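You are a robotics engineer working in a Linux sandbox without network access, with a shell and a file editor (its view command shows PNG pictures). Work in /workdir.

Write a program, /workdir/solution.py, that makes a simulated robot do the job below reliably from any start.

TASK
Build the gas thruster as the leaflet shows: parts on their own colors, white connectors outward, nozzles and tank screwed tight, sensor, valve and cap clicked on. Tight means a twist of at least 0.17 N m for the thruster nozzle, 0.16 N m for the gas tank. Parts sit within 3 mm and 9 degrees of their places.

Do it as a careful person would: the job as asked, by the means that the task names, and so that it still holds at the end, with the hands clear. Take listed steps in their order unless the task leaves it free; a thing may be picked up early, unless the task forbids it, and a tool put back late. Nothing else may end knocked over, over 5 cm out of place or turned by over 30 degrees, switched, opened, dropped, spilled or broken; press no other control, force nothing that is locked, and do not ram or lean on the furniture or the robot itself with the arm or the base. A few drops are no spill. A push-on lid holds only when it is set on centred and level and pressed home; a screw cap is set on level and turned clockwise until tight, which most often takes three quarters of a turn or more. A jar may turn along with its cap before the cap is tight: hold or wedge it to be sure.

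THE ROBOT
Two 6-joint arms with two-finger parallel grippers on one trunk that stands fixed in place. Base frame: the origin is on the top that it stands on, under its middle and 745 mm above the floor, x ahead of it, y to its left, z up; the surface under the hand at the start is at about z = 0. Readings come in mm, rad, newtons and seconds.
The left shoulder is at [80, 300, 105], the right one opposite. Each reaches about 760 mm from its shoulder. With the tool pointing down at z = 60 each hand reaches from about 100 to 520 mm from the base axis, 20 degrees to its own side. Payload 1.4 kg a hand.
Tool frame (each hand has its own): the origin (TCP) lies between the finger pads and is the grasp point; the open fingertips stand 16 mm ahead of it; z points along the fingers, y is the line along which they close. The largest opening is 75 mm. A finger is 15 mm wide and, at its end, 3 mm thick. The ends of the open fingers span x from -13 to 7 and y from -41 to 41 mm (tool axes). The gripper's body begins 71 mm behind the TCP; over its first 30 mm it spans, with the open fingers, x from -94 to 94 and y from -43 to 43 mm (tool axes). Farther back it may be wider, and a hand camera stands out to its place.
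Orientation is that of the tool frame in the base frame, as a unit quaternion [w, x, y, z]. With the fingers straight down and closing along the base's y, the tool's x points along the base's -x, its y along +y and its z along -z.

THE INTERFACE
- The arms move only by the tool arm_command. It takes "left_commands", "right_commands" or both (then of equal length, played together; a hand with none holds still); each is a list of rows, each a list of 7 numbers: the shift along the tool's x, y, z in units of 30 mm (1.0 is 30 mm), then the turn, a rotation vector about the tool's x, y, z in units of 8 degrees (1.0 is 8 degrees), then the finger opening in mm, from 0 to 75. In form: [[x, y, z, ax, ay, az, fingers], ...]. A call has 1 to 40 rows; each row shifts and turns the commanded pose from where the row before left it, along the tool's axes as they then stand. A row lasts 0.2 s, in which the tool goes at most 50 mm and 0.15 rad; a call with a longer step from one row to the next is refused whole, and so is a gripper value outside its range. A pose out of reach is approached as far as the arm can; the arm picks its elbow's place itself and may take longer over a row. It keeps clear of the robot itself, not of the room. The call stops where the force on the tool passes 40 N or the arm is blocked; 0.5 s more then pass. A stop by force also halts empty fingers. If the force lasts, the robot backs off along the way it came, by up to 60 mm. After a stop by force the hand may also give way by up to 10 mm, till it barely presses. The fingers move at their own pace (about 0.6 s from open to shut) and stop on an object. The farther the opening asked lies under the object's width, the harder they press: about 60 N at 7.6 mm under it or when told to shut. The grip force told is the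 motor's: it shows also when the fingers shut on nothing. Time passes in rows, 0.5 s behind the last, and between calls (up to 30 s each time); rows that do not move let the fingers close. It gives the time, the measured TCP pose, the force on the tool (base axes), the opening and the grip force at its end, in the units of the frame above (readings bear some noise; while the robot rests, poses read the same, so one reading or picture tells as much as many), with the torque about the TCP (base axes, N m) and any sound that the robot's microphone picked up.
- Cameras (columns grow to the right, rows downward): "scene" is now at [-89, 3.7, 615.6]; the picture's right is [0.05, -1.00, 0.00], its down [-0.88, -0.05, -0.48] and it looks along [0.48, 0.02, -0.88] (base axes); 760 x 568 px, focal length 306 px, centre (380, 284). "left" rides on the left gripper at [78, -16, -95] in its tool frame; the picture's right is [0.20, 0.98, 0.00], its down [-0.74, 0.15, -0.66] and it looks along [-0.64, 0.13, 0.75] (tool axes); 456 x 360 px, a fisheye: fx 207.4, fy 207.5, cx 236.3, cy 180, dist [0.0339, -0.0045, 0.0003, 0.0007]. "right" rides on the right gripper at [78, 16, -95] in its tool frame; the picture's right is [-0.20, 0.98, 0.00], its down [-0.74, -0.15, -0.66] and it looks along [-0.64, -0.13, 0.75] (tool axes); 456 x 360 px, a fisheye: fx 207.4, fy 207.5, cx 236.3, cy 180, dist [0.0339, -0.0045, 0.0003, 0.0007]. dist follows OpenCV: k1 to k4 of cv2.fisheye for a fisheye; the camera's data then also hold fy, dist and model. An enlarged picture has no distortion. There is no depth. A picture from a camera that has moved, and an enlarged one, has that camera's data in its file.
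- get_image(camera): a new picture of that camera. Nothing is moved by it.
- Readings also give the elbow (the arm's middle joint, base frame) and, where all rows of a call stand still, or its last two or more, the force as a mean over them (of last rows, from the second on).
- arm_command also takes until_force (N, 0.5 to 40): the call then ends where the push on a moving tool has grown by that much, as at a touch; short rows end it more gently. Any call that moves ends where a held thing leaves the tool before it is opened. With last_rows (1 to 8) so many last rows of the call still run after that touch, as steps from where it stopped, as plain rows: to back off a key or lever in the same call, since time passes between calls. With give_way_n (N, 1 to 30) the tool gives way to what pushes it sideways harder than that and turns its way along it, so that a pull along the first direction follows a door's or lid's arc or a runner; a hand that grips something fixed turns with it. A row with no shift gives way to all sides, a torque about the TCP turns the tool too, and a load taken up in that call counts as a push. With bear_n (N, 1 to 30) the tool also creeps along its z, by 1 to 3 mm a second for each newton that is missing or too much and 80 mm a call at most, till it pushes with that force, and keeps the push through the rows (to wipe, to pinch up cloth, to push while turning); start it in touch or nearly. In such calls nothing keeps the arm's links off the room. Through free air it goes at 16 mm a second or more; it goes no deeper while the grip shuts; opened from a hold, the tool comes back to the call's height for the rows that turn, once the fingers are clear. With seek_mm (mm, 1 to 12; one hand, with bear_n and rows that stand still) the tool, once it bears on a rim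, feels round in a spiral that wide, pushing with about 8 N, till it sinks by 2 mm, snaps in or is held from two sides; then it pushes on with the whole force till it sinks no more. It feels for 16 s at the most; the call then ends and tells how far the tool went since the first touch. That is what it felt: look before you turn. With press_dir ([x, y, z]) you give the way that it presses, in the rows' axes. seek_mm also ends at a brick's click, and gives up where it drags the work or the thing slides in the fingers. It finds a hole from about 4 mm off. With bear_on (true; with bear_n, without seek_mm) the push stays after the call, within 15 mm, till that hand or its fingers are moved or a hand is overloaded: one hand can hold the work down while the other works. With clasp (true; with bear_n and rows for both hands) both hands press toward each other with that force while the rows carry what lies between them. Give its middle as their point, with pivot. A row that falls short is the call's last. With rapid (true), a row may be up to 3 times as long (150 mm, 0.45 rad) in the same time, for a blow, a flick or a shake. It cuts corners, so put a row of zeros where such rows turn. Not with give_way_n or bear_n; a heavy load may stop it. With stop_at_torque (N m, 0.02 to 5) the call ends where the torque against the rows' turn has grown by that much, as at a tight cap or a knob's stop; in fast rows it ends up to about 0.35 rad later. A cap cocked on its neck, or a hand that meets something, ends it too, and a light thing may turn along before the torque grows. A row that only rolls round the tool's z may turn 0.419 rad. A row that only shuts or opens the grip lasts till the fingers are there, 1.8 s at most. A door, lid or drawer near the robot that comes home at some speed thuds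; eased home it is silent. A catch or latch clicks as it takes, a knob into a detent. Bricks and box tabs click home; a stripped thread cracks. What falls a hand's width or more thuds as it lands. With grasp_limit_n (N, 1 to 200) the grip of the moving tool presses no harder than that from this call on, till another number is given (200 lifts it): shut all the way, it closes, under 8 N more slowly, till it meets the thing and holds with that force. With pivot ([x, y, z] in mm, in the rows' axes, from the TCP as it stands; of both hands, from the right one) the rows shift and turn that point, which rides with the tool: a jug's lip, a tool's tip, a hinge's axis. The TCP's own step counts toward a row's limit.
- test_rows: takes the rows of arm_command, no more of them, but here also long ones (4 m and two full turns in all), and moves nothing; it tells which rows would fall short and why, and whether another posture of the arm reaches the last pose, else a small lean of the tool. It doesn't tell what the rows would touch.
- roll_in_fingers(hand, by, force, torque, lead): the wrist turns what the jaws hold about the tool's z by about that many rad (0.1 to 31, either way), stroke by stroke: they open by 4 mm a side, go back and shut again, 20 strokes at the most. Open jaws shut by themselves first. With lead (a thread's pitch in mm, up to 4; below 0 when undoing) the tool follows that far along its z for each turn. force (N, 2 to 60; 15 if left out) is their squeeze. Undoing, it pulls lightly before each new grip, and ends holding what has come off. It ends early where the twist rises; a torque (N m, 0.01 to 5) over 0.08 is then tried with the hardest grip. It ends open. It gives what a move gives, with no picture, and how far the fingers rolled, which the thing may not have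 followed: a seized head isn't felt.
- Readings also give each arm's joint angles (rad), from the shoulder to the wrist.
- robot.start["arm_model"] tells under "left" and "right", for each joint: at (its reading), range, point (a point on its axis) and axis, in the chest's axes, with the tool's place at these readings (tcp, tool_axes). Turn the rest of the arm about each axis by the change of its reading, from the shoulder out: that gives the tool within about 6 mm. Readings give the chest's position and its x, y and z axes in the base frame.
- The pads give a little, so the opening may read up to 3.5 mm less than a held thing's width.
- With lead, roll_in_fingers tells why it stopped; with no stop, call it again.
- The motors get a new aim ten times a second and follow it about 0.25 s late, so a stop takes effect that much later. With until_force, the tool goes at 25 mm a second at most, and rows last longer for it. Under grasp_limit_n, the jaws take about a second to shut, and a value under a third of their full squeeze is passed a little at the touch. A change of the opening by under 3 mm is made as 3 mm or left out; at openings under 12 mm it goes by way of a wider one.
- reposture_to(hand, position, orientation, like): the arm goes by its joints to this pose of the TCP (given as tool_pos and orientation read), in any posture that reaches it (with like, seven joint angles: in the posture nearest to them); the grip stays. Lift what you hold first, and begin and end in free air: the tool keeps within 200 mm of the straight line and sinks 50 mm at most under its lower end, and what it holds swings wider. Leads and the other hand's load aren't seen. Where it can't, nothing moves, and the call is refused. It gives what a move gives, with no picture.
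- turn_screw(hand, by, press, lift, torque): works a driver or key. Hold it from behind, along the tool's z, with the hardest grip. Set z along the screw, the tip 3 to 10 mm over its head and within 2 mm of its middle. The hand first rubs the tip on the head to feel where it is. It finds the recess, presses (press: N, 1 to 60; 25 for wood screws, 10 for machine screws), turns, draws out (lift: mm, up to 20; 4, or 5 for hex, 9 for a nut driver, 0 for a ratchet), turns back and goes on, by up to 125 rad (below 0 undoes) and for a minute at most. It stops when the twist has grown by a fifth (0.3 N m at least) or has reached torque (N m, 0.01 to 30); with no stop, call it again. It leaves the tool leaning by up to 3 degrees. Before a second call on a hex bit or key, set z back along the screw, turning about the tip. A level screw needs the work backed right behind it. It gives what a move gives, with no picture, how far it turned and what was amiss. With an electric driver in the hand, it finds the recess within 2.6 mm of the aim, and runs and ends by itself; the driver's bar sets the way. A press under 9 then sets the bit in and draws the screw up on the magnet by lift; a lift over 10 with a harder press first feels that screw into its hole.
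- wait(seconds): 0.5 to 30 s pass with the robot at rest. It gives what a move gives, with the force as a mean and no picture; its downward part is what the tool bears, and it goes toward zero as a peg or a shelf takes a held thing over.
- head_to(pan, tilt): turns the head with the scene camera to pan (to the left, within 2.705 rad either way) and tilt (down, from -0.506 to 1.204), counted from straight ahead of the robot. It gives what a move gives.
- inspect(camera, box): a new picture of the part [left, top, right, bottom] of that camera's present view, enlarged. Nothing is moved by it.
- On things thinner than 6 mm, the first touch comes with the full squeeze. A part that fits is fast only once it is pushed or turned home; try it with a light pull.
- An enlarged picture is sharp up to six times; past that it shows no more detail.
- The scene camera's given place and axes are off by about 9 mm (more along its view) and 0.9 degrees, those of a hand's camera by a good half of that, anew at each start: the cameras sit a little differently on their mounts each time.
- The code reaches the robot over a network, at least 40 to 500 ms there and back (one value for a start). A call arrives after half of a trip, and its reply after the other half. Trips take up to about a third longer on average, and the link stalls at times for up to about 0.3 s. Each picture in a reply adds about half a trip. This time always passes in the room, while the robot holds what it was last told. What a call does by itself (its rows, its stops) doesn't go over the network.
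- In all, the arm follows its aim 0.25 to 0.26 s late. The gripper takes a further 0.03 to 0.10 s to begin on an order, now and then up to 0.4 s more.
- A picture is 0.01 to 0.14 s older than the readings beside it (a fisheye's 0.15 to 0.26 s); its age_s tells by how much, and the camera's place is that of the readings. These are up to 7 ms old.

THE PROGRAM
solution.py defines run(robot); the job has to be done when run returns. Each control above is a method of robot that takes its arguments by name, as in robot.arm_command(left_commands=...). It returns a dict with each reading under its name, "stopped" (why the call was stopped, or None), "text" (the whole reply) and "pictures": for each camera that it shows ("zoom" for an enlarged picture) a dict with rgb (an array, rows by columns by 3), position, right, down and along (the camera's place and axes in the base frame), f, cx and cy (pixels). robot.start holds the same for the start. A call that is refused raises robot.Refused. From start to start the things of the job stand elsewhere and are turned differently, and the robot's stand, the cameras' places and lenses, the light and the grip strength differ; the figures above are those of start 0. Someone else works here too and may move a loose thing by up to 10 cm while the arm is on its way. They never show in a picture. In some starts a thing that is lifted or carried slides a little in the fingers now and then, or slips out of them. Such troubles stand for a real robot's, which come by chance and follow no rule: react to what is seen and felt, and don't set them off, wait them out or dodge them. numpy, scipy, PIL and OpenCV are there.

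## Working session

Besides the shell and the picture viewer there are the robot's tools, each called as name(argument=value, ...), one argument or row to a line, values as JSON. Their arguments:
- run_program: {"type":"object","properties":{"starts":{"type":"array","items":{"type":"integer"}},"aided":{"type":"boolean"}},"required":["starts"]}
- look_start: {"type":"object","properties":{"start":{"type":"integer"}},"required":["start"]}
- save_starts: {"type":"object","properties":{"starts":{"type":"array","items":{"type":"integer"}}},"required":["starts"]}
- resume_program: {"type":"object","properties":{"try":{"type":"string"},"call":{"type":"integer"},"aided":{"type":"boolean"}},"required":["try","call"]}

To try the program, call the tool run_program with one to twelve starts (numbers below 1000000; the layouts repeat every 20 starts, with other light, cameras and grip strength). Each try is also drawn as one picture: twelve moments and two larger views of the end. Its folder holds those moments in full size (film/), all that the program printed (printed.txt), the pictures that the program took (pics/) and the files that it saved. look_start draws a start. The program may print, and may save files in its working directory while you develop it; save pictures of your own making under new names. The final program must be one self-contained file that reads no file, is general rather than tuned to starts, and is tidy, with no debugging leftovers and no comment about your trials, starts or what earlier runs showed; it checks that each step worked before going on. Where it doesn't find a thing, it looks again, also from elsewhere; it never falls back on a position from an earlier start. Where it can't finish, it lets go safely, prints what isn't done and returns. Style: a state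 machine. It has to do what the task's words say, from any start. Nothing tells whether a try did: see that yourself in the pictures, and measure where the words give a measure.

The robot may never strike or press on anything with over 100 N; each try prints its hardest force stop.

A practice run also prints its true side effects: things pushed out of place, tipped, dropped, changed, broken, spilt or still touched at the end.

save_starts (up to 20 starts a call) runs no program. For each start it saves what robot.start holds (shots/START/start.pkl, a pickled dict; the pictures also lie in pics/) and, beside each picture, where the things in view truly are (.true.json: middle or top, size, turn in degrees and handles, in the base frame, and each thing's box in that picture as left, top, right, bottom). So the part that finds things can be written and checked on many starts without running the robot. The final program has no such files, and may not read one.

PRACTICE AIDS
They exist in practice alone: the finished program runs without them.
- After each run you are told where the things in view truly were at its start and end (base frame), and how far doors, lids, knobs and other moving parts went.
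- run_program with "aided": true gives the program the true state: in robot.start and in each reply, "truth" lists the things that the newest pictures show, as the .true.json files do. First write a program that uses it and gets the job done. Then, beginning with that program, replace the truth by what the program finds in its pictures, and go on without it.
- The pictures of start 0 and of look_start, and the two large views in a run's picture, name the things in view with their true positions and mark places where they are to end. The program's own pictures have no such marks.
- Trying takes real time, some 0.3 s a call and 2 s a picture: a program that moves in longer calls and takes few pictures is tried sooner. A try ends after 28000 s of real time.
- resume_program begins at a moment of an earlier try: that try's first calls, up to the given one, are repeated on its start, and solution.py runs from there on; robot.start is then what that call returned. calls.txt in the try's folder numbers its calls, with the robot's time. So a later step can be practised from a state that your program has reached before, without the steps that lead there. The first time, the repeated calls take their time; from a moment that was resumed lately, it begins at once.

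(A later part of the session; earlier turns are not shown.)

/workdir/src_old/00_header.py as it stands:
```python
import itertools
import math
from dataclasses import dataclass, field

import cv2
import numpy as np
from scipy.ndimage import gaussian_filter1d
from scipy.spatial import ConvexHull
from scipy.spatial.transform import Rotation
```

```bash
cd /workdir; ls; wc -l src/*.py dev/*.py; cat src/00_header.py src/10_geometry.py src/20_shapes.py
```

```text
dev
pics
runs
shots
solution.py
src
src_old
start0
    12 src/00_header.py
    72 src/10_geometry.py
   185 src/20_shapes.py
   167 src/25_parts.py
   154 src/30_vision.py
   117 src/40_kinematics.py
   255 src/50_robot.py
   170 src/60_world.py
    60 src/65_sighting.py
   317 src/80_planning.py
   122 src/85_handling.py
   121 src/87_fitting.py
   142 src/90_job.py
    17 dev/aid.py
    78 dev/base.py
    24 dev/cal0.py
    33 dev/cal1.py
    49 dev/cal2.py
    29 dev/e1.py
    61 dev/e10.py
    17 dev/e11.py
    88 dev/e12.py
    31 dev/e13.py
    21 dev/e2.py
    32 dev/e3.py
    38 dev/e4.py
    33 dev/e5.py
    23 dev/e6.py
    16 dev/e7.py
    35 dev/e8.py
    21 dev/e9.py
    14 dev/fr.py
    12 dev/fr2.py
    14 dev/fr3.py
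    99 dev/geo0.py
    33 dev/grip0.py
    16 dev/grip1.py
    11 dev/k0.py
    24 dev/k1.py
    25 dev/lib.py
    12 dev/mont.py
    32 dev/p0.py
    55 dev/prof.py
    16 dev/self0.py
    15 dev/self1.py
    25 dev/self2.py
    25 dev/self3.py
     7 dev/self4.py
    31 dev/tank.py
    45 dev/trace.py
     7 dev/util.py
  3058 total
import copy
import functools
import itertools
import math
from dataclasses import dataclass

import cv2
import numpy as np
from scipy.ndimage import gaussian_filter1d
from scipy.spatial import ConvexHull
from scipy.spatial.transform import Rotation

# ---------------------------------------------------------------- geometry
# Lengths are in mm, angles in rad. A pose is a 4 x 4 matrix in the base frame.

UP = np.array([0.0, 0.0, 1.0])


def unit(v):
    return v / (np.linalg.norm(v, axis=-1, keepdims=True) + 1e-12)


def rotation(vector):
    return cv2.Rodrigues(np.array(vector, float))[0]


def rotation_vector(matrix):
    return Rotation.from_matrix(matrix).as_rotvec()


def pose(position=(0, 0, 0), matrix=np.eye(3)):
    result = np.eye(4)
    result[:3, :3], result[:3, 3] = matrix, position
    return result


def upright(x, y, z=0.0, yaw=0.0):
    return pose((x, y, z), rotation((0, 0, yaw)))


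def inverse(frame):
    return pose(-frame[:3, :3].T @ frame[:3, 3], frame[:3, :3].T)


def carry(frame, points):
    return np.asarray(points, float) @ frame[:3, :3].T + frame[:3, 3]


def shifted(frame, shift):
    return pose(frame[:3, 3] + shift, frame[:3, :3])


def nudged(frame, twist):
    """The frame shifted by twist[:3] and turned about its own origin by twist[3:]."""
    return pose(frame[:3, 3] + twist[:3], rotation(twist[3:]) @ frame[:3, :3])


def difference(frame, reference):
    """The twist that nudges the reference onto the frame."""
    turn = rotation_vector(frame[:3, :3] @ reference[:3, :3].T)
    return np.concatenate([frame[:3, 3] - reference[:3, 3], turn])


def yaw_of(frame):
    return math.atan2(frame[1, 0], frame[0, 0])


def lean_of(frame):
    return math.acos(np.clip(frame[2, 2], -1, 1))


def wrap(angle):
    return (angle + math.pi) % math.tau - math.pi


def heading(angle):
    return np.array([math.cos(angle), math.sin(angle), 0.0])


def spread(position, degrees):
    """Standard deviations of a twist; either argument may be one value or three."""
    return np.concatenate([np.ones(3) * position, np.ones(3) * np.radians(degrees)])


# ---------------------------------------------------------------- shapes
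# An edge has a contrast: the direction in RGB in which its inner side stands out.

ANY = (0.0, 0.0, 0.0)
DARK = (-0.4, -0.4, -0.4)
BRIGHT = (0.4, 0.4, 0.4)
BLUE = (-1.0, 0.0, 1.0)
GREEN = (-1.0, 1.4, -0.4)
RED = (1.0, -0.7, -0.3)
YELLOW = (0.6, 0.4, -1.0)
ORANGE = (1.0, -0.2, -0.8)
BRASS = (0.7, 0.3, -1.0)


def edge_rows(points, tangents, outward, contrast):
    """Edge samples as rows of point, tangent, outward direction and contrast."""
    columns = np.broadcast_arrays(points, tangents, outward, np.array(contrast, float))
    return np.hstack(columns).astype(float)


def ring(centre, radius, contrast, outward=None, step=1.6):
    angles = np.linspace(0, math.tau, max(8, int(math.tau * radius / step)), endpoint=False)
    spokes = np.stack([np.cos(angles), np.sin(angles), 0 * angles], 1)
    return edge_rows(centre + radius * spokes, np.cross(UP, spokes),
                     spokes if outward is None else outward, contrast)


def stroke(start, end, outward, contrast, step=1.6):
    start, end = np.array(start, float), np.array(end, float)
    count = max(2, int(np.linalg.norm(end - start) / step))
    points = start + (np.arange(count)[:, None] + 0.5) / count * (end - start)
    return edge_rows(points, unit(end - start), np.array(outward, float), contrast)


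class Lathe:
    """A round solid, from (radius, z, contrast of the flank that follows) going up."""

    def __init__(self, profile, centre=(0, 0)):
        self.centre = np.array([*centre, 0.0])
        self.profile = profile
        radii, levels = [p[0] for p in profile], [p[1] for p in profile]
        self.levels = np.linspace(levels[0] + 0.1, levels[-1] - 0.1,
                                  int((levels[-1] - levels[0]) / 1.2) + 2)
        self.radii = np.interp(self.levels, levels, radii)

    def hides(self, eye, points, margin):
        points = points - self.centre
        sight = eye - self.centre - points
        part = (self.levels - points[:, 2:]) / (sight[:, 2:] + 1e-9)
        off = np.hypot(points[:, :1] + part * sight[:, :1], points[:, 1:2] + part * sight[:, 1:2])
        return ((part > 1e-3) & (part < 1) & (off < self.radii + margin)).any(1)

    def outline(self, eye):
        eye = eye - self.centre
        reach, bearing = math.hypot(eye[0], eye[1]) + 1e-6, math.atan2(eye[1], eye[0])
        rows = []
        for (r0, z0, contrast), (r1, z1, _) in zip(self.profile, self.profile[1:]):
            if contrast is None or z1 - z0 < 0.3:
                continue
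            slope = (r1 - r0) / (z1 - z0)
            cosine = (r0 + slope * (eye[2] - z0)) / reach
            if abs(cosine) > 0.97:
                continue
            for side in (-1, 1):
                out = heading(bearing + side * math.acos(cosine))
                rows.append(stroke(self.centre + r0 * out + z0 * UP, self.centre + r1 * out + z1 * UP,
                                   out - slope * UP, contrast))
        return rows


class Block:
    """A box with rounded edges, from its low and high corner."""

    def __init__(self, low, high, contrast=None, crease=None, rounding=0.7):
        self.low, self.high = np.array(low, float), np.array(high, float)
        self.contrast, self.crease, self.rounding = contrast, crease, rounding

    def hides(self, eye, points, margin):
        margin = margin - self.rounding / 2
        sight = eye - points + 1e-9
        first, second = (self.low - margin - points) / sight, (self.high + margin - points) / sight
        enter, leave = np.minimum(first, second).max(1), np.maximum(first, second).min(1)
        return (enter < leave) & (leave > 0) & (enter < 1)

    def outline(self, eye):
        rows, axes = [], np.eye(3)
        if self.contrast is None:
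            return rows
        middle, half = (self.low + self.high) / 2, (self.high - self.low) / 2 - self.rounding
        for along, sign_a, sign_b in itertools.product(range(3), (-1, 1), (-1, 1)):
            faces = sign_a * axes[along - 1], sign_b * axes[along - 2]
            centre = middle + (faces[0] + faces[1]) * half
            seen = [face @ unit(eye - centre) > 0.02 for face in faces]
            if not any(seen) or (all(seen) and self.crease is None):
                continue
            out = unit(faces[0] + faces[1])
            if not all(seen):
                normal = unit(np.cross(axes[along], eye - centre))
                out = normal * np.sign(normal @ out)
            centre, span = centre + self.rounding * out, (half[along] - 0.5) * axes[along]
            rows.append(stroke(centre - span, centre + span, faces[0] if all(seen) else out,
                               self.crease if all(seen) else self.contrast))
        return rows


class Hull:
    """A convex solid that only hides what lies behind it."""

    def __init__(self, corners):
        self.planes = np.unique(ConvexHull(corners).equations.round(6), axis=0)

    def hides(self, eye, points, margin):
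        heights = points @ self.planes[:, :3].T + self.planes[:, 3] - margin
        rates = (eye - points) @ self.planes[:, :3].T + 1e-9
        enter = np.where(rates < 0, -heights / rates, 0).max(1)
        leave = np.where(rates > 0, -heights / rates, 1).min(1)
        return np.maximum(enter, 0) < np.minimum(leave, 1)


class Shape:
    """Solids, and the edges that are marked on them."""

    def __init__(self, solids, marks=()):
        self.solids, self.marks = solids, list(marks)

    def hides(self, frame, eye, points, margin):
        local = inverse(frame)
        eye, points = carry(local, eye), carry(local, points)
        return np.any([solid.hides(eye, points, margin) for solid in self.solids], 0)

    def edges(self, frame, eye, blockers=()):
        """Points, normals across the line of sight and contrasts of the edges in view."""
        local_eye = carry(inverse(frame), eye)
        rows = np.vstack(self.marks + [r for solid in self.solids for r in solid.outline(local_eye)])
        points, turn = carry(frame, rows[:, :3]), frame[:3, :3].T
        normals = unit(np.cross(rows[:, 3:6] @ turn, points - eye))
        normals *= np.sign(np.sum(normals * (rows[:, 6:9] @ turn), 1) + 1e-9)[:, None]
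        hidden = self.hides(frame, eye, points, -0.3)
        for shape, place in blockers:
            hidden |= shape.hides(place, eye, points, 1.0)
        return points[~hidden], normals[~hidden], rows[~hidden, 9:]


class Group:
    """Shapes that are seen as one, each with its place in the group."""

    def __init__(self, members):
        self.members = members

    def edges(self, frame, eye, blockers=()):
        placed = [(shape, frame @ place) for shape, place in self.members]
        edges = [shape.edges(place, eye, [*blockers, *placed[:index], *placed[index + 1:]])
                 for index, (shape, place) in enumerate(placed)]
        return [np.vstack(column) for column in zip(*edges)]


@dataclass
class Bulk:
    """Room that a thing takes up: a box whose upright edges are grown by a radius."""
    frame: np.ndarray
    half: np.ndarray
    radius: float = 0.0

    def at(self, frame):
        return Bulk(frame @ self.frame, self.half, self.radius)

    def distance(self, points):
        x, y, z = np.moveaxis(np.abs((points - self.frame[:3, 3]) @ self.frame[:3, :3]) - self.half, -1, 0)
        return corner_distance(corner_distance(x, y) - self.radius, z)


def corner_distance(first, second):
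    outside = np.sqrt(np.maximum(first, 0) ** 2 + np.maximum(second, 0) ** 2)
    return outside + np.minimum(np.maximum(first, second), 0)


def box(low, high):
    low, high = np.array(low, float), np.array(high, float)
    return Bulk(pose((low + high) / 2), (high - low) / 2)


def column(radius, low, high, centre=(0, 0)):
    return Bulk(pose((*centre, (low + high) / 2)), np.array([0, 0, (high - low) / 2]), radius)
```

```bash
cd /workdir; cat src/25_parts.py src/30_vision.py
```

```text
# ---------------------------------------------------------------- the kit

PLATE_TOP = 14.0
STEMS = {"blue": [(-62, -44), (-62, 44)], "green": [(62, -44), (62, 44)]}
STUDS = {"valve": (0, 50), "sensor": (-19, -50), "cap": (19, -50)}


def manifold_shape():
    """The manifold, with its origin in the middle of its underside."""
    top = PLATE_TOP
    solids = [Block((-80, -65, 0), (80, 65, top)), Lathe([(12, top, None), (12, top + 14, None)])]
    marks = [ring((0, 0, top + 14), 6.4, DARK)]
    for colour, contrast in (("blue", BLUE), ("green", GREEN)):
        for x, y in STEMS[colour]:
            out = np.sign(x)
            solids.append(Lathe([(4.2, top, None), (4.2, top + 33, None)], (x, y)))
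            fence = sorted((45.5 * out, 49.3 * out))
            solids.append(Block((fence[0], y - 12, top), (fence[1], y + 12, top + 6)))
            marks.append(stroke((x + 12 * out, y - 11, top), (x + 12 * out, y + 11, top),
                                (out, 0, 0), contrast))
            marks += [stroke((x - 9 * out, y + 12 * side, top), (x + 11 * out, y + 12 * side, top),
                             (0, side, 0), contrast) for side in (-1, 1)]
    for name, contrast in (("valve", DARK), ("sensor", YELLOW), ("cap", RED)):
        solids.append(Lathe([(4.6, top, None), (4.6, top + 10, None)], STUDS[name]))
        marks.append(ring((*STUDS[name], top), 12, contrast))
    marks += [ring((x, 0, top + 1.3), 1.35, DARK) for x in (-70, -45, 45, 70)]
    for side in (-1, 1):
        marks.append(stroke((-77, 64.6 * side, top), (77, 64.6 * side, top), (0, side, 0), BRIGHT, 5))
        marks.append(stroke((79.6 * side, -62, top), (79.6 * side, 62, top), (side, 0, 0), BRIGHT, 5))
    return Shape(solids, marks)


def coil_shape(colour):
    """A coil, with its connector toward +x."""
    return Shape([Block((-12, -12, 0), (12, 12, 24), colour, ANY), Block((11, -7, 3), (21, 7, 16), BRIGHT)],
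                 [ring((0, 0, 24), 4.7, DARK)])


def plug_shape(foot, body, shoulder, top, joint=None):
    """A part that clicks on: a foot, a coloured body and a chamfer up to the top (radius, z)."""
    marks = [ring((0, 0, 0), 8.95, foot), ring((0, 0, top[1]), top[0], ANY),
             ring((0, 0, 11), 8.95, joint, -UP) if joint else ring((0, 0, shoulder), 8.95, ANY)]
    return Shape([Lathe([(8.95, 0, foot), (8.95, 11, body), (8.95, shoulder, body), (*top, None)])], marks)


def nozzle_shape():
    return Shape([Lathe([(11.8, 0, BRASS), (11.8, 12, None), (6, 12.01, ANY), (12, 34, None)])],
                 [ring((0, 0, 0), 11.8, BRASS), ring((0, 0, 12), 11.8, ANY),
                  ring((0, 0, 34), 12, ANY), ring((0, 0, 34), 10.3, DARK)])


def filter_shape():
    return Shape([Lathe([(5, 0, None), (6, 1, ANY), (6, 35, None), (5, 36, None)])],
                 [ring((0, 0, 1), 6, ANY), ring((0, 0, 35), 6, ANY)])


def tank_shape():
    dome = [(24 * math.cos(a), 78 + 20 * math.sin(a), ANY) for a in np.radians(range(0, 90, 11))]
    return Shape([Lathe([(18.3, 0, BRASS), (18.3, 18, None), (28, 18.01, None), (28, 22, None),
                         (24, 22.01, ANY), *dome])],
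                 [ring((0, 0, 0), 18.3, BRASS), ring((0, 0, 18), 28, ANY), ring((0, 0, 22), 28, ANY),
                  ring((0, 0, 62.2), 24.1, GREEN, -UP), ring((0, 0, 72), 24.1, GREEN, UP)])


def collar_shape():
    return Shape([Lathe([(27.9, 0, ORANGE), (27.9, 28, None)])],
                 [ring((0, 0, 0), 27.9, ORANGE), ring((0, 0, 28), 27.9, ANY), ring((0, 0, 28), 24.4, ANY)])


@dataclass(eq=False)
class Kind:
    name: str
    shape: Shape
    width: float  # between the fingers
    height: float
    levels: tuple = ()  # heights at which it may be gripped; the first suits fitting it
    bulks: list = None
    round: bool = True

    def __post_init__(self):
        self.bulks = self.bulks or [column(self.width / 2, 0, self.height)]


def coil_kind(name, colour):
    return Kind(name, coil_shape(colour), 24, 24, (14, 20),
                [box((-12, -12, 0), (12, 12, 24)), box((12, -7, 3), (21, 7, 16))], round=False)


MANIFOLD = Kind("manifold", manifold_shape(), 24, 47, round=False, bulks=[
    box((-80, -65, 0), (80, 65, PLATE_TOP)), column(12, 0, 28),
    *[column(4.5, 0, 47, place) for places in STEMS.values() for place in places],
    *[column(4.5, 0, 24, place) for place in STUDS.values()]])
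BLUE_COIL, GREEN_COIL = coil_kind("blue coil", BLUE), coil_kind("green coil", GREEN)
NOZZLE = Kind("nozzle", nozzle_shape(), 24, 34, (15, 30))
CAP = Kind("cap", plug_shape(RED, RED, 18, (8, 19)), 18, 19, (15,))
VALVE = Kind("valve", plug_shape(BRASS, DARK, 24, (6, 28), (-0.8, -0.5, 0.3)), 18, 28, (16, 22))
SENSOR = Kind("sensor", plug_shape(ANY, YELLOW, 30, (7, 33), YELLOW), 18, 33, (18, 27))
FILTER = Kind("filter", filter_shape(), 12, 36, (30,))
TANK = Kind("tank", tank_shape(), 48, 98, (58,), [column(24, 0, 98), column(28, 0, 22)])
COLLAR = Kind("collar", collar_shape(), 56, 28, (20, 25))


def resting_poses(kind):
    """How a part may rest on the table: upright, upside down, or on a side."""
    turns = [(0, 0, 0), (math.pi, 0, 0), (0, -math.pi / 2, 0)]
    turns += [] if kind.round else [(math.pi / 2, 0, 0), (-math.pi / 2, 0, 0)]
    heights = [kind.height / 2] * 2 + [kind.width / 2 + 2 * (kind is TANK)] * 3
    return [pose(height * UP, rotation(turn)) @ pose(-kind.height / 2 * UP) for turn, height in zip(turns, heights)]


@dataclass(eq=False)
class Seat:
    """A part's place on the manifold. Heights are those of its foot over that place."""
    kind: Kind
    home: np.ndarray
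    entry: float  # from where it is lowered
    guide: float  # where it meets its stem, stud or bore
    loose: float = 0.0  # where it rests until it is clicked or screwed on
    pitch: float = 0.0


def leaflet_steps():
    """The seats in the leaflet's order; within a step the order is free."""
    stems = [(kind, x, y) for kind, colour in ((BLUE_COIL, "blue"), (GREEN_COIL, "green")) for x, y in STEMS[colour]]
    return [[Seat(kind, upright(x, y, PLATE_TOP, 0 if x > 0 else math.pi), 42, 33) for kind, x, y in stems],
            [Seat(NOZZLE, upright(x, y, PLATE_TOP + 24), 20, 9, loose=4, pitch=1.0) for _, x, y in stems],
            [Seat(kind, upright(*STUDS[kind.name], PLATE_TOP), 20, 10, loose=2) for kind in (CAP, VALVE, SENSOR)],
            [Seat(FILTER, upright(0, 0, PLATE_TOP), 24, 14)],
            [Seat(TANK, upright(0, 0, PLATE_TOP), 45, 14, loose=6, pitch=1.5)],
            [Seat(COLLAR, upright(0, 0, PLATE_TOP + 22), 86, 58)]]


# ---------------------------------------------------------------- the hand

PADS, TIPS = 6.0, 13.0  # how far ahead of the TCP a part is held in a deep and in a shallow grasp
FINGER = [(16, -4, 2.5), (-8, -27, 7), (-52, -70, 25), (-62, -95, 26)]  # z, back edge's x, thickness
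FINGER_FRONT = 7.0
FINGER_SHAPES = {side: Shape([Hull([(x, side * y, z) for z, back, thickness in pair
                                    for x in (back, FINGER_FRONT) for y in (0, thickness)])
                              for pair in zip(FINGER, FINGER[1:])]) for side in (-1, 1)}
BODY_SHAPE = Shape([Block((-95, -48, -130), (7, 48, -62))])


def hand_balls(opening, camera):
    """Balls (x, y, z, radius) that fill the hand, in the tool's frame."""
    levels, backs, thicknesses = np.array(FINGER[::-1]).T
    balls, z = [], 14.0
    while z > -64:
        radius, back = max(2, np.interp(z, levels, thicknesses) / 2), np.interp(z, levels, backs)
        count = 2 + int((FINGER_FRONT - back - 2 * radius) / max(6, 1.4 * radius))
        balls += [(x, side * (opening / 2 + radius), z, radius) for side in (-1, 1)
                  for x in np.linspace(FINGER_FRONT - radius, back + radius, count)]
        z -= max(4, 0.9 * radius)
    balls += [(x, y, -80, 18) for x in (-78, -55, -32, -9) for y in (-30, 0, 30)]
    balls += [(-44, 0, -115, 36), (-44, 0, -150, 36)]
    centre = carry(camera, (0, 0, -13))
    balls += [(*(part * centre + (1 - part) * np.array([-20, 0, -120])), 12) for part in (0.25, 0.5, 0.75)]
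    return np.array(balls + [(*centre, 21)])


def part_balls(kind):
    """Small balls over a part's flank and ends, in its own frame."""
    radius = (kind.bulks[-1].radius or 14) - 2
    return np.array([(*(radius * heading(angle) + z * UP), 2) for angle in np.arange(8) * math.tau / 8
                     for z in (2, kind.height / 2, kind.height - 2)])


# ---------------------------------------------------------------- vision

class Picture:
    """A picture with its camera; the frame's axes are right, down and along the view."""

    def __init__(self, data, frame=None):
        self.rgb = cv2.GaussianBlur(np.asarray(data["rgb"], np.float32), (0, 0), 0.8)
        self.size = np.array(self.rgb.shape[1::-1])
        self.lens = Lens(data)
        self.frame = camera_frame(data) if frame is None else frame

    @property
    def eye(self):
        return self.frame[:3, 3]

    def project(self, points):
        return self.lens.project(carry(inverse(self.frame), points))

    def rays(self, pixels):
        return self.lens.rays(pixels) @ self.frame[:3, :3].T

    def on_level(self, pixels, height):
        rays = self.rays(pixels)
        return self.eye + rays * (height - self.eye[2]) / np.minimum(rays[..., 2:], -1e-3)

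    def shows(self, pixels, border=3):
        return np.all((pixels > border) & (pixels < self.size - border), -1)

    def sample(self, pixels, image=None):
        grid = (pixels.reshape(-1, pixels.shape[-2], 2) - 0.5).astype(np.float32)
        values = cv2.remap(self.rgb if image is None else image, grid, None, cv2.INTER_LINEAR,
                           borderMode=cv2.BORDER_REPLICATE)
        return values.reshape(*pixels.shape[:-1], -1)

    def trace(self, shape, frame, blockers):
        """A shape's edges here: points, normals, contrasts, pixels and pixels per mm of normal."""
        points, normals, contrasts = shape.edges(frame, self.eye, blockers)
        pixels = self.project(points)
        steps = (self.project(points + 0.1 * normals) - pixels) / 0.1
        keep = self.shows(pixels)
        return points[keep], normals[keep], contrasts[keep], pixels[keep], steps[keep]


class Lens:
    def __init__(self, data):
        self.focal, self.centre = data["f"], np.array([data["cx"], data["cy"]])
        self.bend = np.array(data["dist"]) if data.get("model") == "fisheye" else None

    def project(self, points):
        flat, depth = points[..., :2], points[..., 2:]
        if self.bend is None:
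            return self.centre + self.focal * flat / np.maximum(depth, 1e-3)
        angle = np.arctan2(np.linalg.norm(flat, axis=-1, keepdims=True), depth)
        return self.centre + self.focal * unit(flat) * self.bent(angle)

    def bent(self, angle):
        return angle * np.polyval([*self.bend[::-1], 1], angle ** 2)

    def rays(self, pixels):
        flat = (np.asarray(pixels, float) - self.centre) / self.focal
        if self.bend is None:
            return unit(np.concatenate([flat, np.ones_like(flat[..., :1])], -1))
        angles = np.linspace(0, 1.7, 200)
        angle = np.interp(np.linalg.norm(flat, axis=-1, keepdims=True), self.bent(angles), angles)
        return np.concatenate([unit(flat) * np.sin(angle), np.cos(angle)], -1)


def camera_frame(data):
    axes = np.array([data["right"], data["down"], data["along"]], float).T
    return pose(data["position"], Rotation.from_matrix(axes).as_matrix())


def edge_strength(slopes, levels, contrasts):
    """How well colour slopes across edges agree with their contrasts, relative to the light."""
    signed = -np.sum(slopes * contrasts, -1)
    strength = np.where(contrasts.any(-1), signed, 0.55 * np.linalg.norm(slopes, axis=-1))
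    return strength / (levels + 40)


def search(picture, shape, frame, radius, blockers=(), blur=2.0):
    """Slide the shape over the level it stands on, by up to radius; gives best pose and score."""
    points, _, contrasts, pixels, steps = picture.trace(shape, frame, blockers)
    if len(points) < 12:
        return frame, 0.0
    pick = np.linspace(0, len(points) - 1, min(len(points), 160)).astype(int)
    points, contrasts, across = points[pick], contrasts[pick], unit(steps[pick])
    spacing = max(blur / np.median(np.linalg.norm(steps, axis=1)), radius / 30)
    blur = max(blur, 0.6 * spacing * np.median(np.linalg.norm(steps, axis=1)))
    ticks = np.arange(-radius, radius + spacing, spacing)
    shifts = np.array([(x, y, 0) for x in ticks for y in ticks if math.hypot(x, y) <= radius])
    image = cv2.GaussianBlur(picture.rgb, (0, 0), blur)
    pixels = picture.project(points + shifts[:, None])
    outer, inner = (picture.sample(pixels + s * blur * across, image) for s in (1, -1))
    strength = edge_strength(outer - inner, (outer + inner).mean(-1) / 2, contrasts)
    scores = np.mean(np.tanh(np.maximum(strength, 0) / 0.15) * picture.shows(pixels), 1)
    return shifted(frame, shifts[np.argmax(scores)]), float(scores.max())


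def find_edges(picture, pixels, across, contrasts, window):
    """For each edge sample: how many pixels off the nearest clear edge lies, and its strength."""
    offsets = np.arange(-window - 3, window + 3.1, 0.5)
    lines = pixels[:, None] + offsets[:, None] * across[:, None]
    sideways = (across[:, ::-1] * (-1.5, 1.5))[:, None]
    colours = sum(picture.sample(lines + k * sideways) for k in (-1, 0, 1)) / 3
    slopes = 2 * gaussian_filter1d(colours, 1.5, axis=1, order=1)
    strength = edge_strength(slopes, colours.mean((1, 2))[:, None], contrasts[:, None])[:, 5:-5]
    offsets, rows = offsets[5:-5], np.arange(len(pixels))
    before, here, after = strength[:, :-2], strength[:, 1:-1], strength[:, 2:]
    peaks = np.where((here >= before) & (here > after), here, 0)
    best = np.argmax(np.sqrt(np.maximum(peaks, 0)) * np.exp(-0.8 * (offsets[1:-1] / window) ** 2), 1)
    before, here, after = before[rows, best], here[rows, best], after[rows, best]
    fine = 0.25 * (before - after) / np.minimum(before - 2 * here + after, -1e-9)
    return offsets[best + 1] + np.clip(fine, -0.5, 0.5), peaks[rows, best]


@dataclass
class Fit:
    frame: np.ndarray
    information: np.ndarray
    support: float
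    count: int


def fit(pictures, shape, frame, deviation, blockers=(), windows=(10, 7, 5, 3, 3), prior=None):
    """Settle a shape's edges on those of the pictures; deviation is that of the prior pose."""
    prior = frame if prior is None else prior
    stiffness = np.diag(1 / deviation ** 2)
    for window in windows:
        gains, offsets, trust = [], [], []
        for picture in pictures:
            points, normals, contrasts, pixels, steps = picture.trace(shape, frame, blockers)
            if len(points) == 0:
                continue
            offset, strength = find_edges(picture, pixels, unit(steps), contrasts, window)
            lever = np.hstack([normals, np.cross(points - frame[:3, 3], normals)])
            gains.append(lever * np.linalg.norm(steps, axis=1)[:, None])
            offsets.append(offset)
            trust.append(np.clip((strength - 0.008) / 0.025, 0, 1))
        if not gains:
            return Fit(frame, np.zeros((6, 6)), 0.0, 0)
        gains, offsets, trust = np.vstack(gains), np.concatenate(offsets), np.concatenate(trust)
        pull, twist = stiffness @ difference(prior, frame), np.zeros(6)
        for scale in np.geomspace(window, max(0.25 * window, 0.9), 8):
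            weights = trust / (1 + ((offsets - gains @ twist) / scale) ** 2) ** 2
            weighted = gains.T * weights / EDGE_NOISE ** 2
            twist = np.linalg.solve(weighted @ gains + stiffness, weighted @ offsets + pull)
        frame = nudged(frame, twist)
    agree = trust * (np.abs(offsets - gains @ twist) < 1.2)
    return Fit(frame, weighted @ gains, float(agree.mean()), int(agree.sum()))


EDGE_NOISE = 1.5  # pixels, allowing for neighbouring samples erring alike
```

```bash
cd /workdir; cat src/40_kinematics.py src/50_robot.py
```

```text
# ---------------------------------------------------------------- kinematics

JOINTS = [0, 1, 3, 4, 5, 6]  # the readings that belong to real joints
STRAIGHT_ELBOW = 0.3
MASSES = np.array([1.4, 1.45, 0.4, 0.9])  # kg: upper arm, forearm, wrist, hand
MASS_PLACES = np.array([[0, 0.5, 0.5, 0, 0, 0, 0], [0, 0, 0.35, 0.65, 0, 0, 0],
                        [0, 0, 0, 0, 1, 0, 0], [0, 0, 0, 0, 0, 0.7, 0.3]])  # from the joints and the TCP


class Chain:
    """An arm's joints as the robot's model gives them; all methods take stacks of postures."""

    def __init__(self, start, hand):
        model = start["arm_model"][hand]
        chest = pose(start["chest position"], np.array(start["chest axes"]).T)
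        self.zero, self.range = np.array(model["at"])[JOINTS], np.array(model["range"])[JOINTS]
        self.range[2, 0] = STRAIGHT_ELBOW
        self.points = carry(chest, model["point"])[JOINTS]
        self.axes = unit(np.array(model["axis"])[JOINTS] @ chest[:3, :3].T)
        self.tool = chest @ pose(model["tcp"], Rotation.from_matrix(
            np.array(model["tool_axes"]).T).as_matrix())
        self.foot = self.points[0] * (1, 1, 0)
        self.screws = np.zeros((6, 4, 4))
        self.screws[:, :3, :3] = np.cross(np.eye(3), self.axes[:, None])
        self.screws[:, :3, 3] = np.cross(self.points, self.axes)

    def forward(self, joints):
        """The tool's pose, and each joint's point and axis."""
        turns = (joints - self.zero)[..., None, None]
        steps = np.eye(4) + np.sin(turns) * self.screws + (1 - np.cos(turns)) * (self.screws @ self.screws)
        for index in range(1, 6):
            steps[..., index, :, :] = steps[..., index - 1, :, :] @ steps[..., index, :, :]
        points = (steps[..., :3, :3] @ self.points[..., None])[..., 0] + steps[..., :3, 3]
        axes = (steps[..., :3, :3] @ self.axes[..., None])[..., 0]
        return steps[..., 5, :, :] @ self.tool, points, axes

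    def solve(self, targets, seed=None):
        """Joints for tool poses, and by how much each misses its pose."""
        wrists = (targets @ inverse(self.tool) @ [*self.points[5], 1])[:, :3] - self.foot
        joints = np.tile([0.0, 0.6, 1.4, 0.9, math.pi / 2, 0.0] if seed is None else seed, (len(targets), 1))
        joints[:, 0] = np.arctan2(wrists[:, 1], wrists[:, 0]) * self.axes[0, 2]
        live, miss = np.arange(len(targets)), np.zeros(len(targets))
        for _ in range(20):
            tools, points, axes = self.forward(joints[live])
            turn = rotation_vector(targets[live, :3, :3] @ tools[:, :3, :3].transpose(0, 2, 1))
            error = np.hstack([targets[live, :3, 3] - tools[:, :3, 3], 200 * turn])
            gains = np.concatenate([np.cross(axes, tools[:, None, :3, 3] - points), 200 * axes], 2)
            step = np.linalg.solve(gains @ gains.transpose(0, 2, 1) + 30 * np.eye(6),
                                   gains @ error[..., None])[..., 0]
            joints[live] += step / np.maximum(1, np.abs(step).max(1, keepdims=True) / 0.5)
            joints[:, 2], joints[:, 5] = np.maximum(joints[:, 2], STRAIGHT_ELBOW), wrap(joints[:, 5])
            miss[live] = np.linalg.norm(error, axis=1)
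            live = live[miss[live] > 0.05]
            if len(live) == 0:
                break
        return joints, miss

    def room(self, joints):
        """How many rad the joint is from its limit that is nearest to one."""
        return np.minimum(joints - self.range[:, 0], self.range[:, 1] - joints).min(-1)

    def loads(self, joints):
        """The torque of the arm's own weight about each joint, in N m."""
        tool, points, axes = self.forward(joints)
        centres = MASS_PLACES @ np.concatenate([points, tool[..., None, :3, 3]], -2)
        moments = np.cross(centres[..., None, :, :] - points[..., None, :], -9.81e-3 * MASSES[:, None] * UP)
        return np.einsum("jm,...jmk,...jk->...j", np.arange(6)[:, None] <= [1, 2, 3, 5], moments, axes)


class Belief:
    """A Kalman filter over named groups of unknowns."""

    def __init__(self):
        self.slots, self.mean, self.covariance = {}, np.zeros(0), np.zeros((0, 0))

    def __getitem__(self, key):
        return self.mean[self.slots[key]]

    def reset(self, key, mean, deviation):
        if key not in self.slots:
            self.slots[key] = len(self.mean) + np.arange(len(mean))
            self.mean = np.pad(self.mean, (0, len(mean)))
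            self.covariance = np.pad(self.covariance, (0, len(mean)))
        slot = self.slots[key]
        self.mean[slot], self.covariance[slot], self.covariance[:, slot] = mean, 0, 0
        self.loosen(key, deviation)

    def loosen(self, key, deviation):
        self.covariance[self.slots[key], self.slots[key]] += np.square(deviation)

    def update(self, keys, residual, noise, gate=30.0):
        """Take in that residual(*groups) is zero but for noise; refuses what seems unlikely."""
        slot = np.concatenate([self.slots[key] for key in keys])
        cuts = np.cumsum([len(self.slots[key]) for key in keys])[:-1]
        mean = self.mean
        for _ in range(2):
            error = residual(*np.split(mean[slot], cuts))
            gains = np.array([residual(*np.split(mean[slot] + step, cuts)) - error
                              for step in 1e-5 * np.eye(len(slot))]).T / 1e-5
            error = error + gains @ (self.mean - mean)[slot]
            link = self.covariance[:, slot] @ gains.T
            weight = np.linalg.inv(gains @ link[slot] + noise)
            mean = self.mean - link @ weight @ error
        if error @ weight @ error > gate:
            return False
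        self.mean, self.covariance = mean, self.covariance - link @ weight @ link.T
        self.covariance = (self.covariance + self.covariance.T) / 2
        return True


# An arm's errors: its foot's twist, joint offsets, sag per N m, and its camera's twist.
FOOT, OFFSETS, SAG, MOUNT = slice(0, 6), slice(6, 12), slice(12, 18), slice(18, 24)
ARM_ERRORS = np.concatenate([np.zeros(12), np.radians([0, 0.05, 0.08, 0.3, 1.05, 0]), np.zeros(6)])
ARM_DEVIATION = np.concatenate([spread(3, (0.4, 1.2, 0.4)), np.radians([1.5, 0.7, 0.7, 2, 2, 2]),
                                np.radians([0.001, 0.03, 0.08, 0.15, 0.3, 0.001]), spread(5, 0.6)])


# ---------------------------------------------------------------- the robot

DEAD_BAND = np.array([2.0, 3.5, 3.0, 3.0, 3.5, 3.5]) / 1000  # rad by which a joint trails its aim
STIFFNESS = np.array([80.0, 80.0, 80.0, 10.0, 10.0, 10.0])  # N m per rad that it lags
READING_NOISE, JOINT_NOISE = spread(0.1, 0.06), 0.0005


class Trouble(Exception):
    """A step did not go as it should."""


class Lost(Trouble):
    """A thing is not where it was believed to be."""

    def __init__(self, thing, how="is not where it was"):
        super().__init__(f"the {thing.kind.name} {how}")
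        self.thing = thing


class Rig:
    """The robot's calls, its newest readings and what is believed of its errors."""

    def __init__(self, robot):
        self.robot, self.readings, self.belief = robot, robot.start, Belief()
        self.head = Head(self)
        self.arms = [Arm(self, "left"), Arm(self, "right")]

    def call(self, name, **arguments):
        try:
            reply = getattr(self.robot, name)(**arguments)
        except self.robot.Refused as refusal:
            raise Trouble(f"{name} was refused: {refusal}") from refusal
        if "left_tool_pos" in reply:
            self.readings = reply
        return reply


class Camera:
    """A camera whose true place follows from the told one and from its errors in the belief."""

    def __init__(self, rig, name):
        self.rig, self.name = rig, name
        data = rig.robot.start["pictures"][name]
        self.lens, self.limits = Lens(data), np.array(data["rgb"].shape[1::-1])

    @property
    def errors(self):
        return self.rig.belief[self]

    def develop(self, data):
        picture = Picture(data)
        picture.camera, picture.locate = self, self.locator(picture.frame)
        picture.frame = picture.locate(self.errors)
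        return picture

    def zoom(self, pixel, half):
        """An enlarged picture round a pixel; half is half its height in pixels of the plain view."""
        limits = self.limits
        half = np.minimum(max(half, np.max(limits / self.aspect) / 12) * self.aspect, limits / 2)
        pixel = np.clip(pixel, half, limits - half)
        corners = [int(round(value)) for value in (*(pixel - half), *(pixel + half))]
        return self.develop(self.rig.call("inspect", camera=self.name, box=corners)["pictures"]["zoom"])

    def look(self, point, radius):
        """An enlarged picture of a ball in the room."""
        local = carry(inverse(self.view), point)
        rim = local + radius * np.array([heading(angle) for angle in np.arange(8) * math.tau / 8])
        pixels = self.lens.project(rim)
        return self.zoom(self.lens.project(local), np.max(np.ptp(pixels, axis=0) / self.aspect) / 2)


class Head(Camera):
    aspect = np.array([4 / 3, 1])

    def __init__(self, rig):
        super().__init__(rig, "scene")
        self.told = camera_frame(rig.robot.start["pictures"]["scene"])
        rig.belief.reset(self, np.zeros(6), spread((6, 6, 10), 0.8))

    @property
    def view(self):
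        return self.locator(self.told)(self.errors)

    def locator(self, told):
        self.told = told
        return lambda errors: told @ nudged(np.eye(4), errors)


class Arm(Camera):
    """One arm with its hand and camera. Joints are as they are read; poses are the true ones."""
    aspect = np.ones(2)

    def __init__(self, rig, name):
        super().__init__(rig, name)
        self.chain = Chain(rig.robot.start, name)
        self.mount = inverse(self.told_tool) @ camera_frame(rig.robot.start["pictures"][name])
        rig.belief.reset(self, ARM_ERRORS, ARM_DEVIATION)
        self.aim, self.aim_known = self.joints, False
        self.opening, self.load, self.grip = 75.0, None, None  # grip: the load's pose in the tool

    def reading(self, name):
        return self.rig.readings[f"{self.name}_{name}"]

    @property
    def told_tool(self):
        w, x, y, z = self.reading("orientation")
        return pose(self.reading("tool_pos"), Rotation.from_quat([x, y, z, w]).as_matrix())

    @property
    def joints(self):
        return self.refined(self.told_tool)

    def refined(self, told_tool):
        """The joint readings, made finer with a told pose of the tool."""
        rough = np.array(self.reading("joint angles"))[JOINTS]
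        tool, points, axes = self.chain.forward(rough)
        gains = np.hstack([np.cross(axes, tool[:3, 3] - points), axes]) / READING_NOISE
        error = difference(told_tool, tool) / READING_NOISE
        return rough + np.linalg.solve(gains @ gains.T + np.eye(6) / JOINT_NOISE ** 2, gains @ error)

    @property
    def tool(self):
        return self.forward(self.joints)[0]

    @property
    def view(self):
        return self.tool @ self.true_mount(self.errors)

    def true_mount(self, errors):
        return self.mount @ nudged(np.eye(4), errors[MOUNT])

    def foot_error(self, errors):
        return nudged(pose(self.chain.foot), errors[FOOT]) @ pose(-self.chain.foot)

    def locator(self, told):
        joints = self.refined(told @ inverse(self.mount))
        return lambda errors: self.forward(joints, errors)[0] @ self.true_mount(errors)

    def forward(self, joints, errors=None):
        """The tool's true pose and the joints' true points."""
        errors = self.errors if errors is None else errors
        tools, points, _ = self.chain.forward(joints + errors[OFFSETS] + errors[SAG] * self.chain.loads(joints))
        foot = self.foot_error(errors)
        return foot @ tools, carry(foot, points)

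    def solve(self, targets):
        """Joints that put the tool truly at these poses, and their room (below 0: out of reach)."""
        errors = self.errors
        joints, miss = self.chain.solve(inverse(self.foot_error(errors)) @ np.asarray(targets))
        joints = joints - errors[OFFSETS]
        joints = joints - errors[SAG] * self.chain.loads(joints)
        return joints, np.where(miss < 0.5, self.chain.room(joints), -1.0)

    def blockers(self):
        """The parts of the hand that may hide things from a camera."""
        tool, gap = self.tool, self.reading("finger_gap")
        return [(BODY_SHAPE, tool)] + [(shape, tool @ pose((0, side * gap / 2, 0)))
                                       for side, shape in FINGER_SHAPES.items()]

    def take_aim(self):
        """Make the commanded pose known, by commanding the pose that the tool has."""
        joints = self.joints
        try:
            self.rig.call("reposture_to", hand=self.name, position=list(self.reading("tool_pos")),
                          orientation=list(self.reading("orientation")),
                          like=list(self.reading("joint angles")))
            self.aim, self.aim_known = joints, True
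        except Trouble:
            self.aim = self.joints

    def follow(self, postures, rest=0, **options):
        """Aim at the postures, one a row, and then rest for some rows; gives the last reply."""
        if not self.aim_known:
            self.take_aim()
        postures = np.vstack([self.aim, *postures])
        postures = np.vstack([postures, np.repeat(postures[-1:], rest, 0)])
        tools = self.chain.forward(postures)[0]
        steps = [inverse(before) @ after for before, after in zip(tools, tools[1:])]
        rows = [[*(step[:3, 3] / 30).round(6).tolist(),
                 *(np.degrees(rotation_vector(step[:3, :3])) / 8).round(6).tolist(), float(self.opening)]
                for step in steps]
        for first in range(0, len(rows), 40):
            reply = self.rig.call("arm_command", **{f"{self.name}_commands": rows[first:first + 40]}, **options)
            self.aim = postures[min(first + 40, len(rows))]
            if reply["stopped"]:
                self.aim, self.aim_known = self.joints, False
                break
        if self.load and (self.reading("finger_gap") < 4 or "left the tool" in str(reply["stopped"])):
            raise Lost(self.load, "has left the fingers")
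        return reply

    def move(self, postures, rest=0):
        """Follow the postures where nothing should stop the arm."""
        stopped = self.follow(postures, rest)["stopped"]
        if stopped:
            raise Trouble(f"the {self.name} arm stopped: {stopped}")

    def trace(self, tools):
        """Postures that lead the tool through these poses, ahead of the joints' friction."""
        postures, room = self.solve(tools)
        if room.min() < 0:
            raise Trouble(f"the {self.name} arm cannot reach that far")
        before = np.vstack([self.joints, self.joints, postures[:-2]])[:len(postures)]
        return postures + DEAD_BAND * np.clip((postures - before) / 0.003, -1, 1)

    def slide(self, target, step=8.0, rest=0):
        """Go straight to a pose nearby, by so many mm a row."""
        tool = self.tool
        twist = difference(target, tool)
        count = math.ceil(max(np.linalg.norm(twist[:3]) / step, np.linalg.norm(twist[3:]) / 0.08, 1e-3))
        self.move(self.trace([nudged(tool, twist * (index + 1) / count) for index in range(count)]), rest)

    @property
    def gains(self):
        """The tool's twist per rad of each joint."""
        tool, points, axes = self.chain.forward(self.joints + self.errors[OFFSETS])
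        return np.hstack([np.cross(axes, tool[:3, 3] - points), axes]).T

    @property
    def lead(self):
        """The twist from where the tool is to where it is aimed."""
        return self.gains @ (self.aim - self.joints)

    def nudge(self, *twists):
        """Shift the aim by a small twist, or to each of several in turn."""
        self.move([self.aim + np.linalg.solve(self.gains, twist) for twist in twists])

    def settle(self, target, tolerance=0.8, tries=5):
        """Correct until the tool rests within the tolerance of the target."""
        for _ in range(tries):
            if self.distance(target) < tolerance:
                break
            self.nudge(CORRECTION * np.clip(difference(target, self.tool), -spread(3, 2), spread(3, 2)))

    def distance(self, target):
        twist = difference(target, self.tool)
        return max(np.linalg.norm(twist[:3]), 40 * np.linalg.norm(twist[3:]))

    def yielding(self, point, force, torque=0.0):
        """By how much the aim has to lead the joints to push down (N) and turn clockwise (N m) at a point."""
        moment = np.cross(point - self.tool[:3, 3], -force * UP) / 1000 - torque * UP
        torques = self.gains.T @ np.concatenate([-force * UP / 1000, moment])
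        return torques * (1 / STIFFNESS + self.errors[SAG])

    def ease_to(self, aim, rest=0):
        """Shift the aim of a blocked arm in small steps; gives the reply."""
        count = math.ceil(np.abs(aim - self.aim).max() / 0.02 + 1e-3)
        return self.follow(np.linspace(self.aim, aim, count + 1)[1:], rest)

    def set_fingers(self, opening):
        self.opening = opening
        self.follow([], rest=2)


CORRECTION = np.array([0.7, 0.7, 0.7, 0.4, 0.4, 0.4])  # the share of an error that a nudge takes back
```

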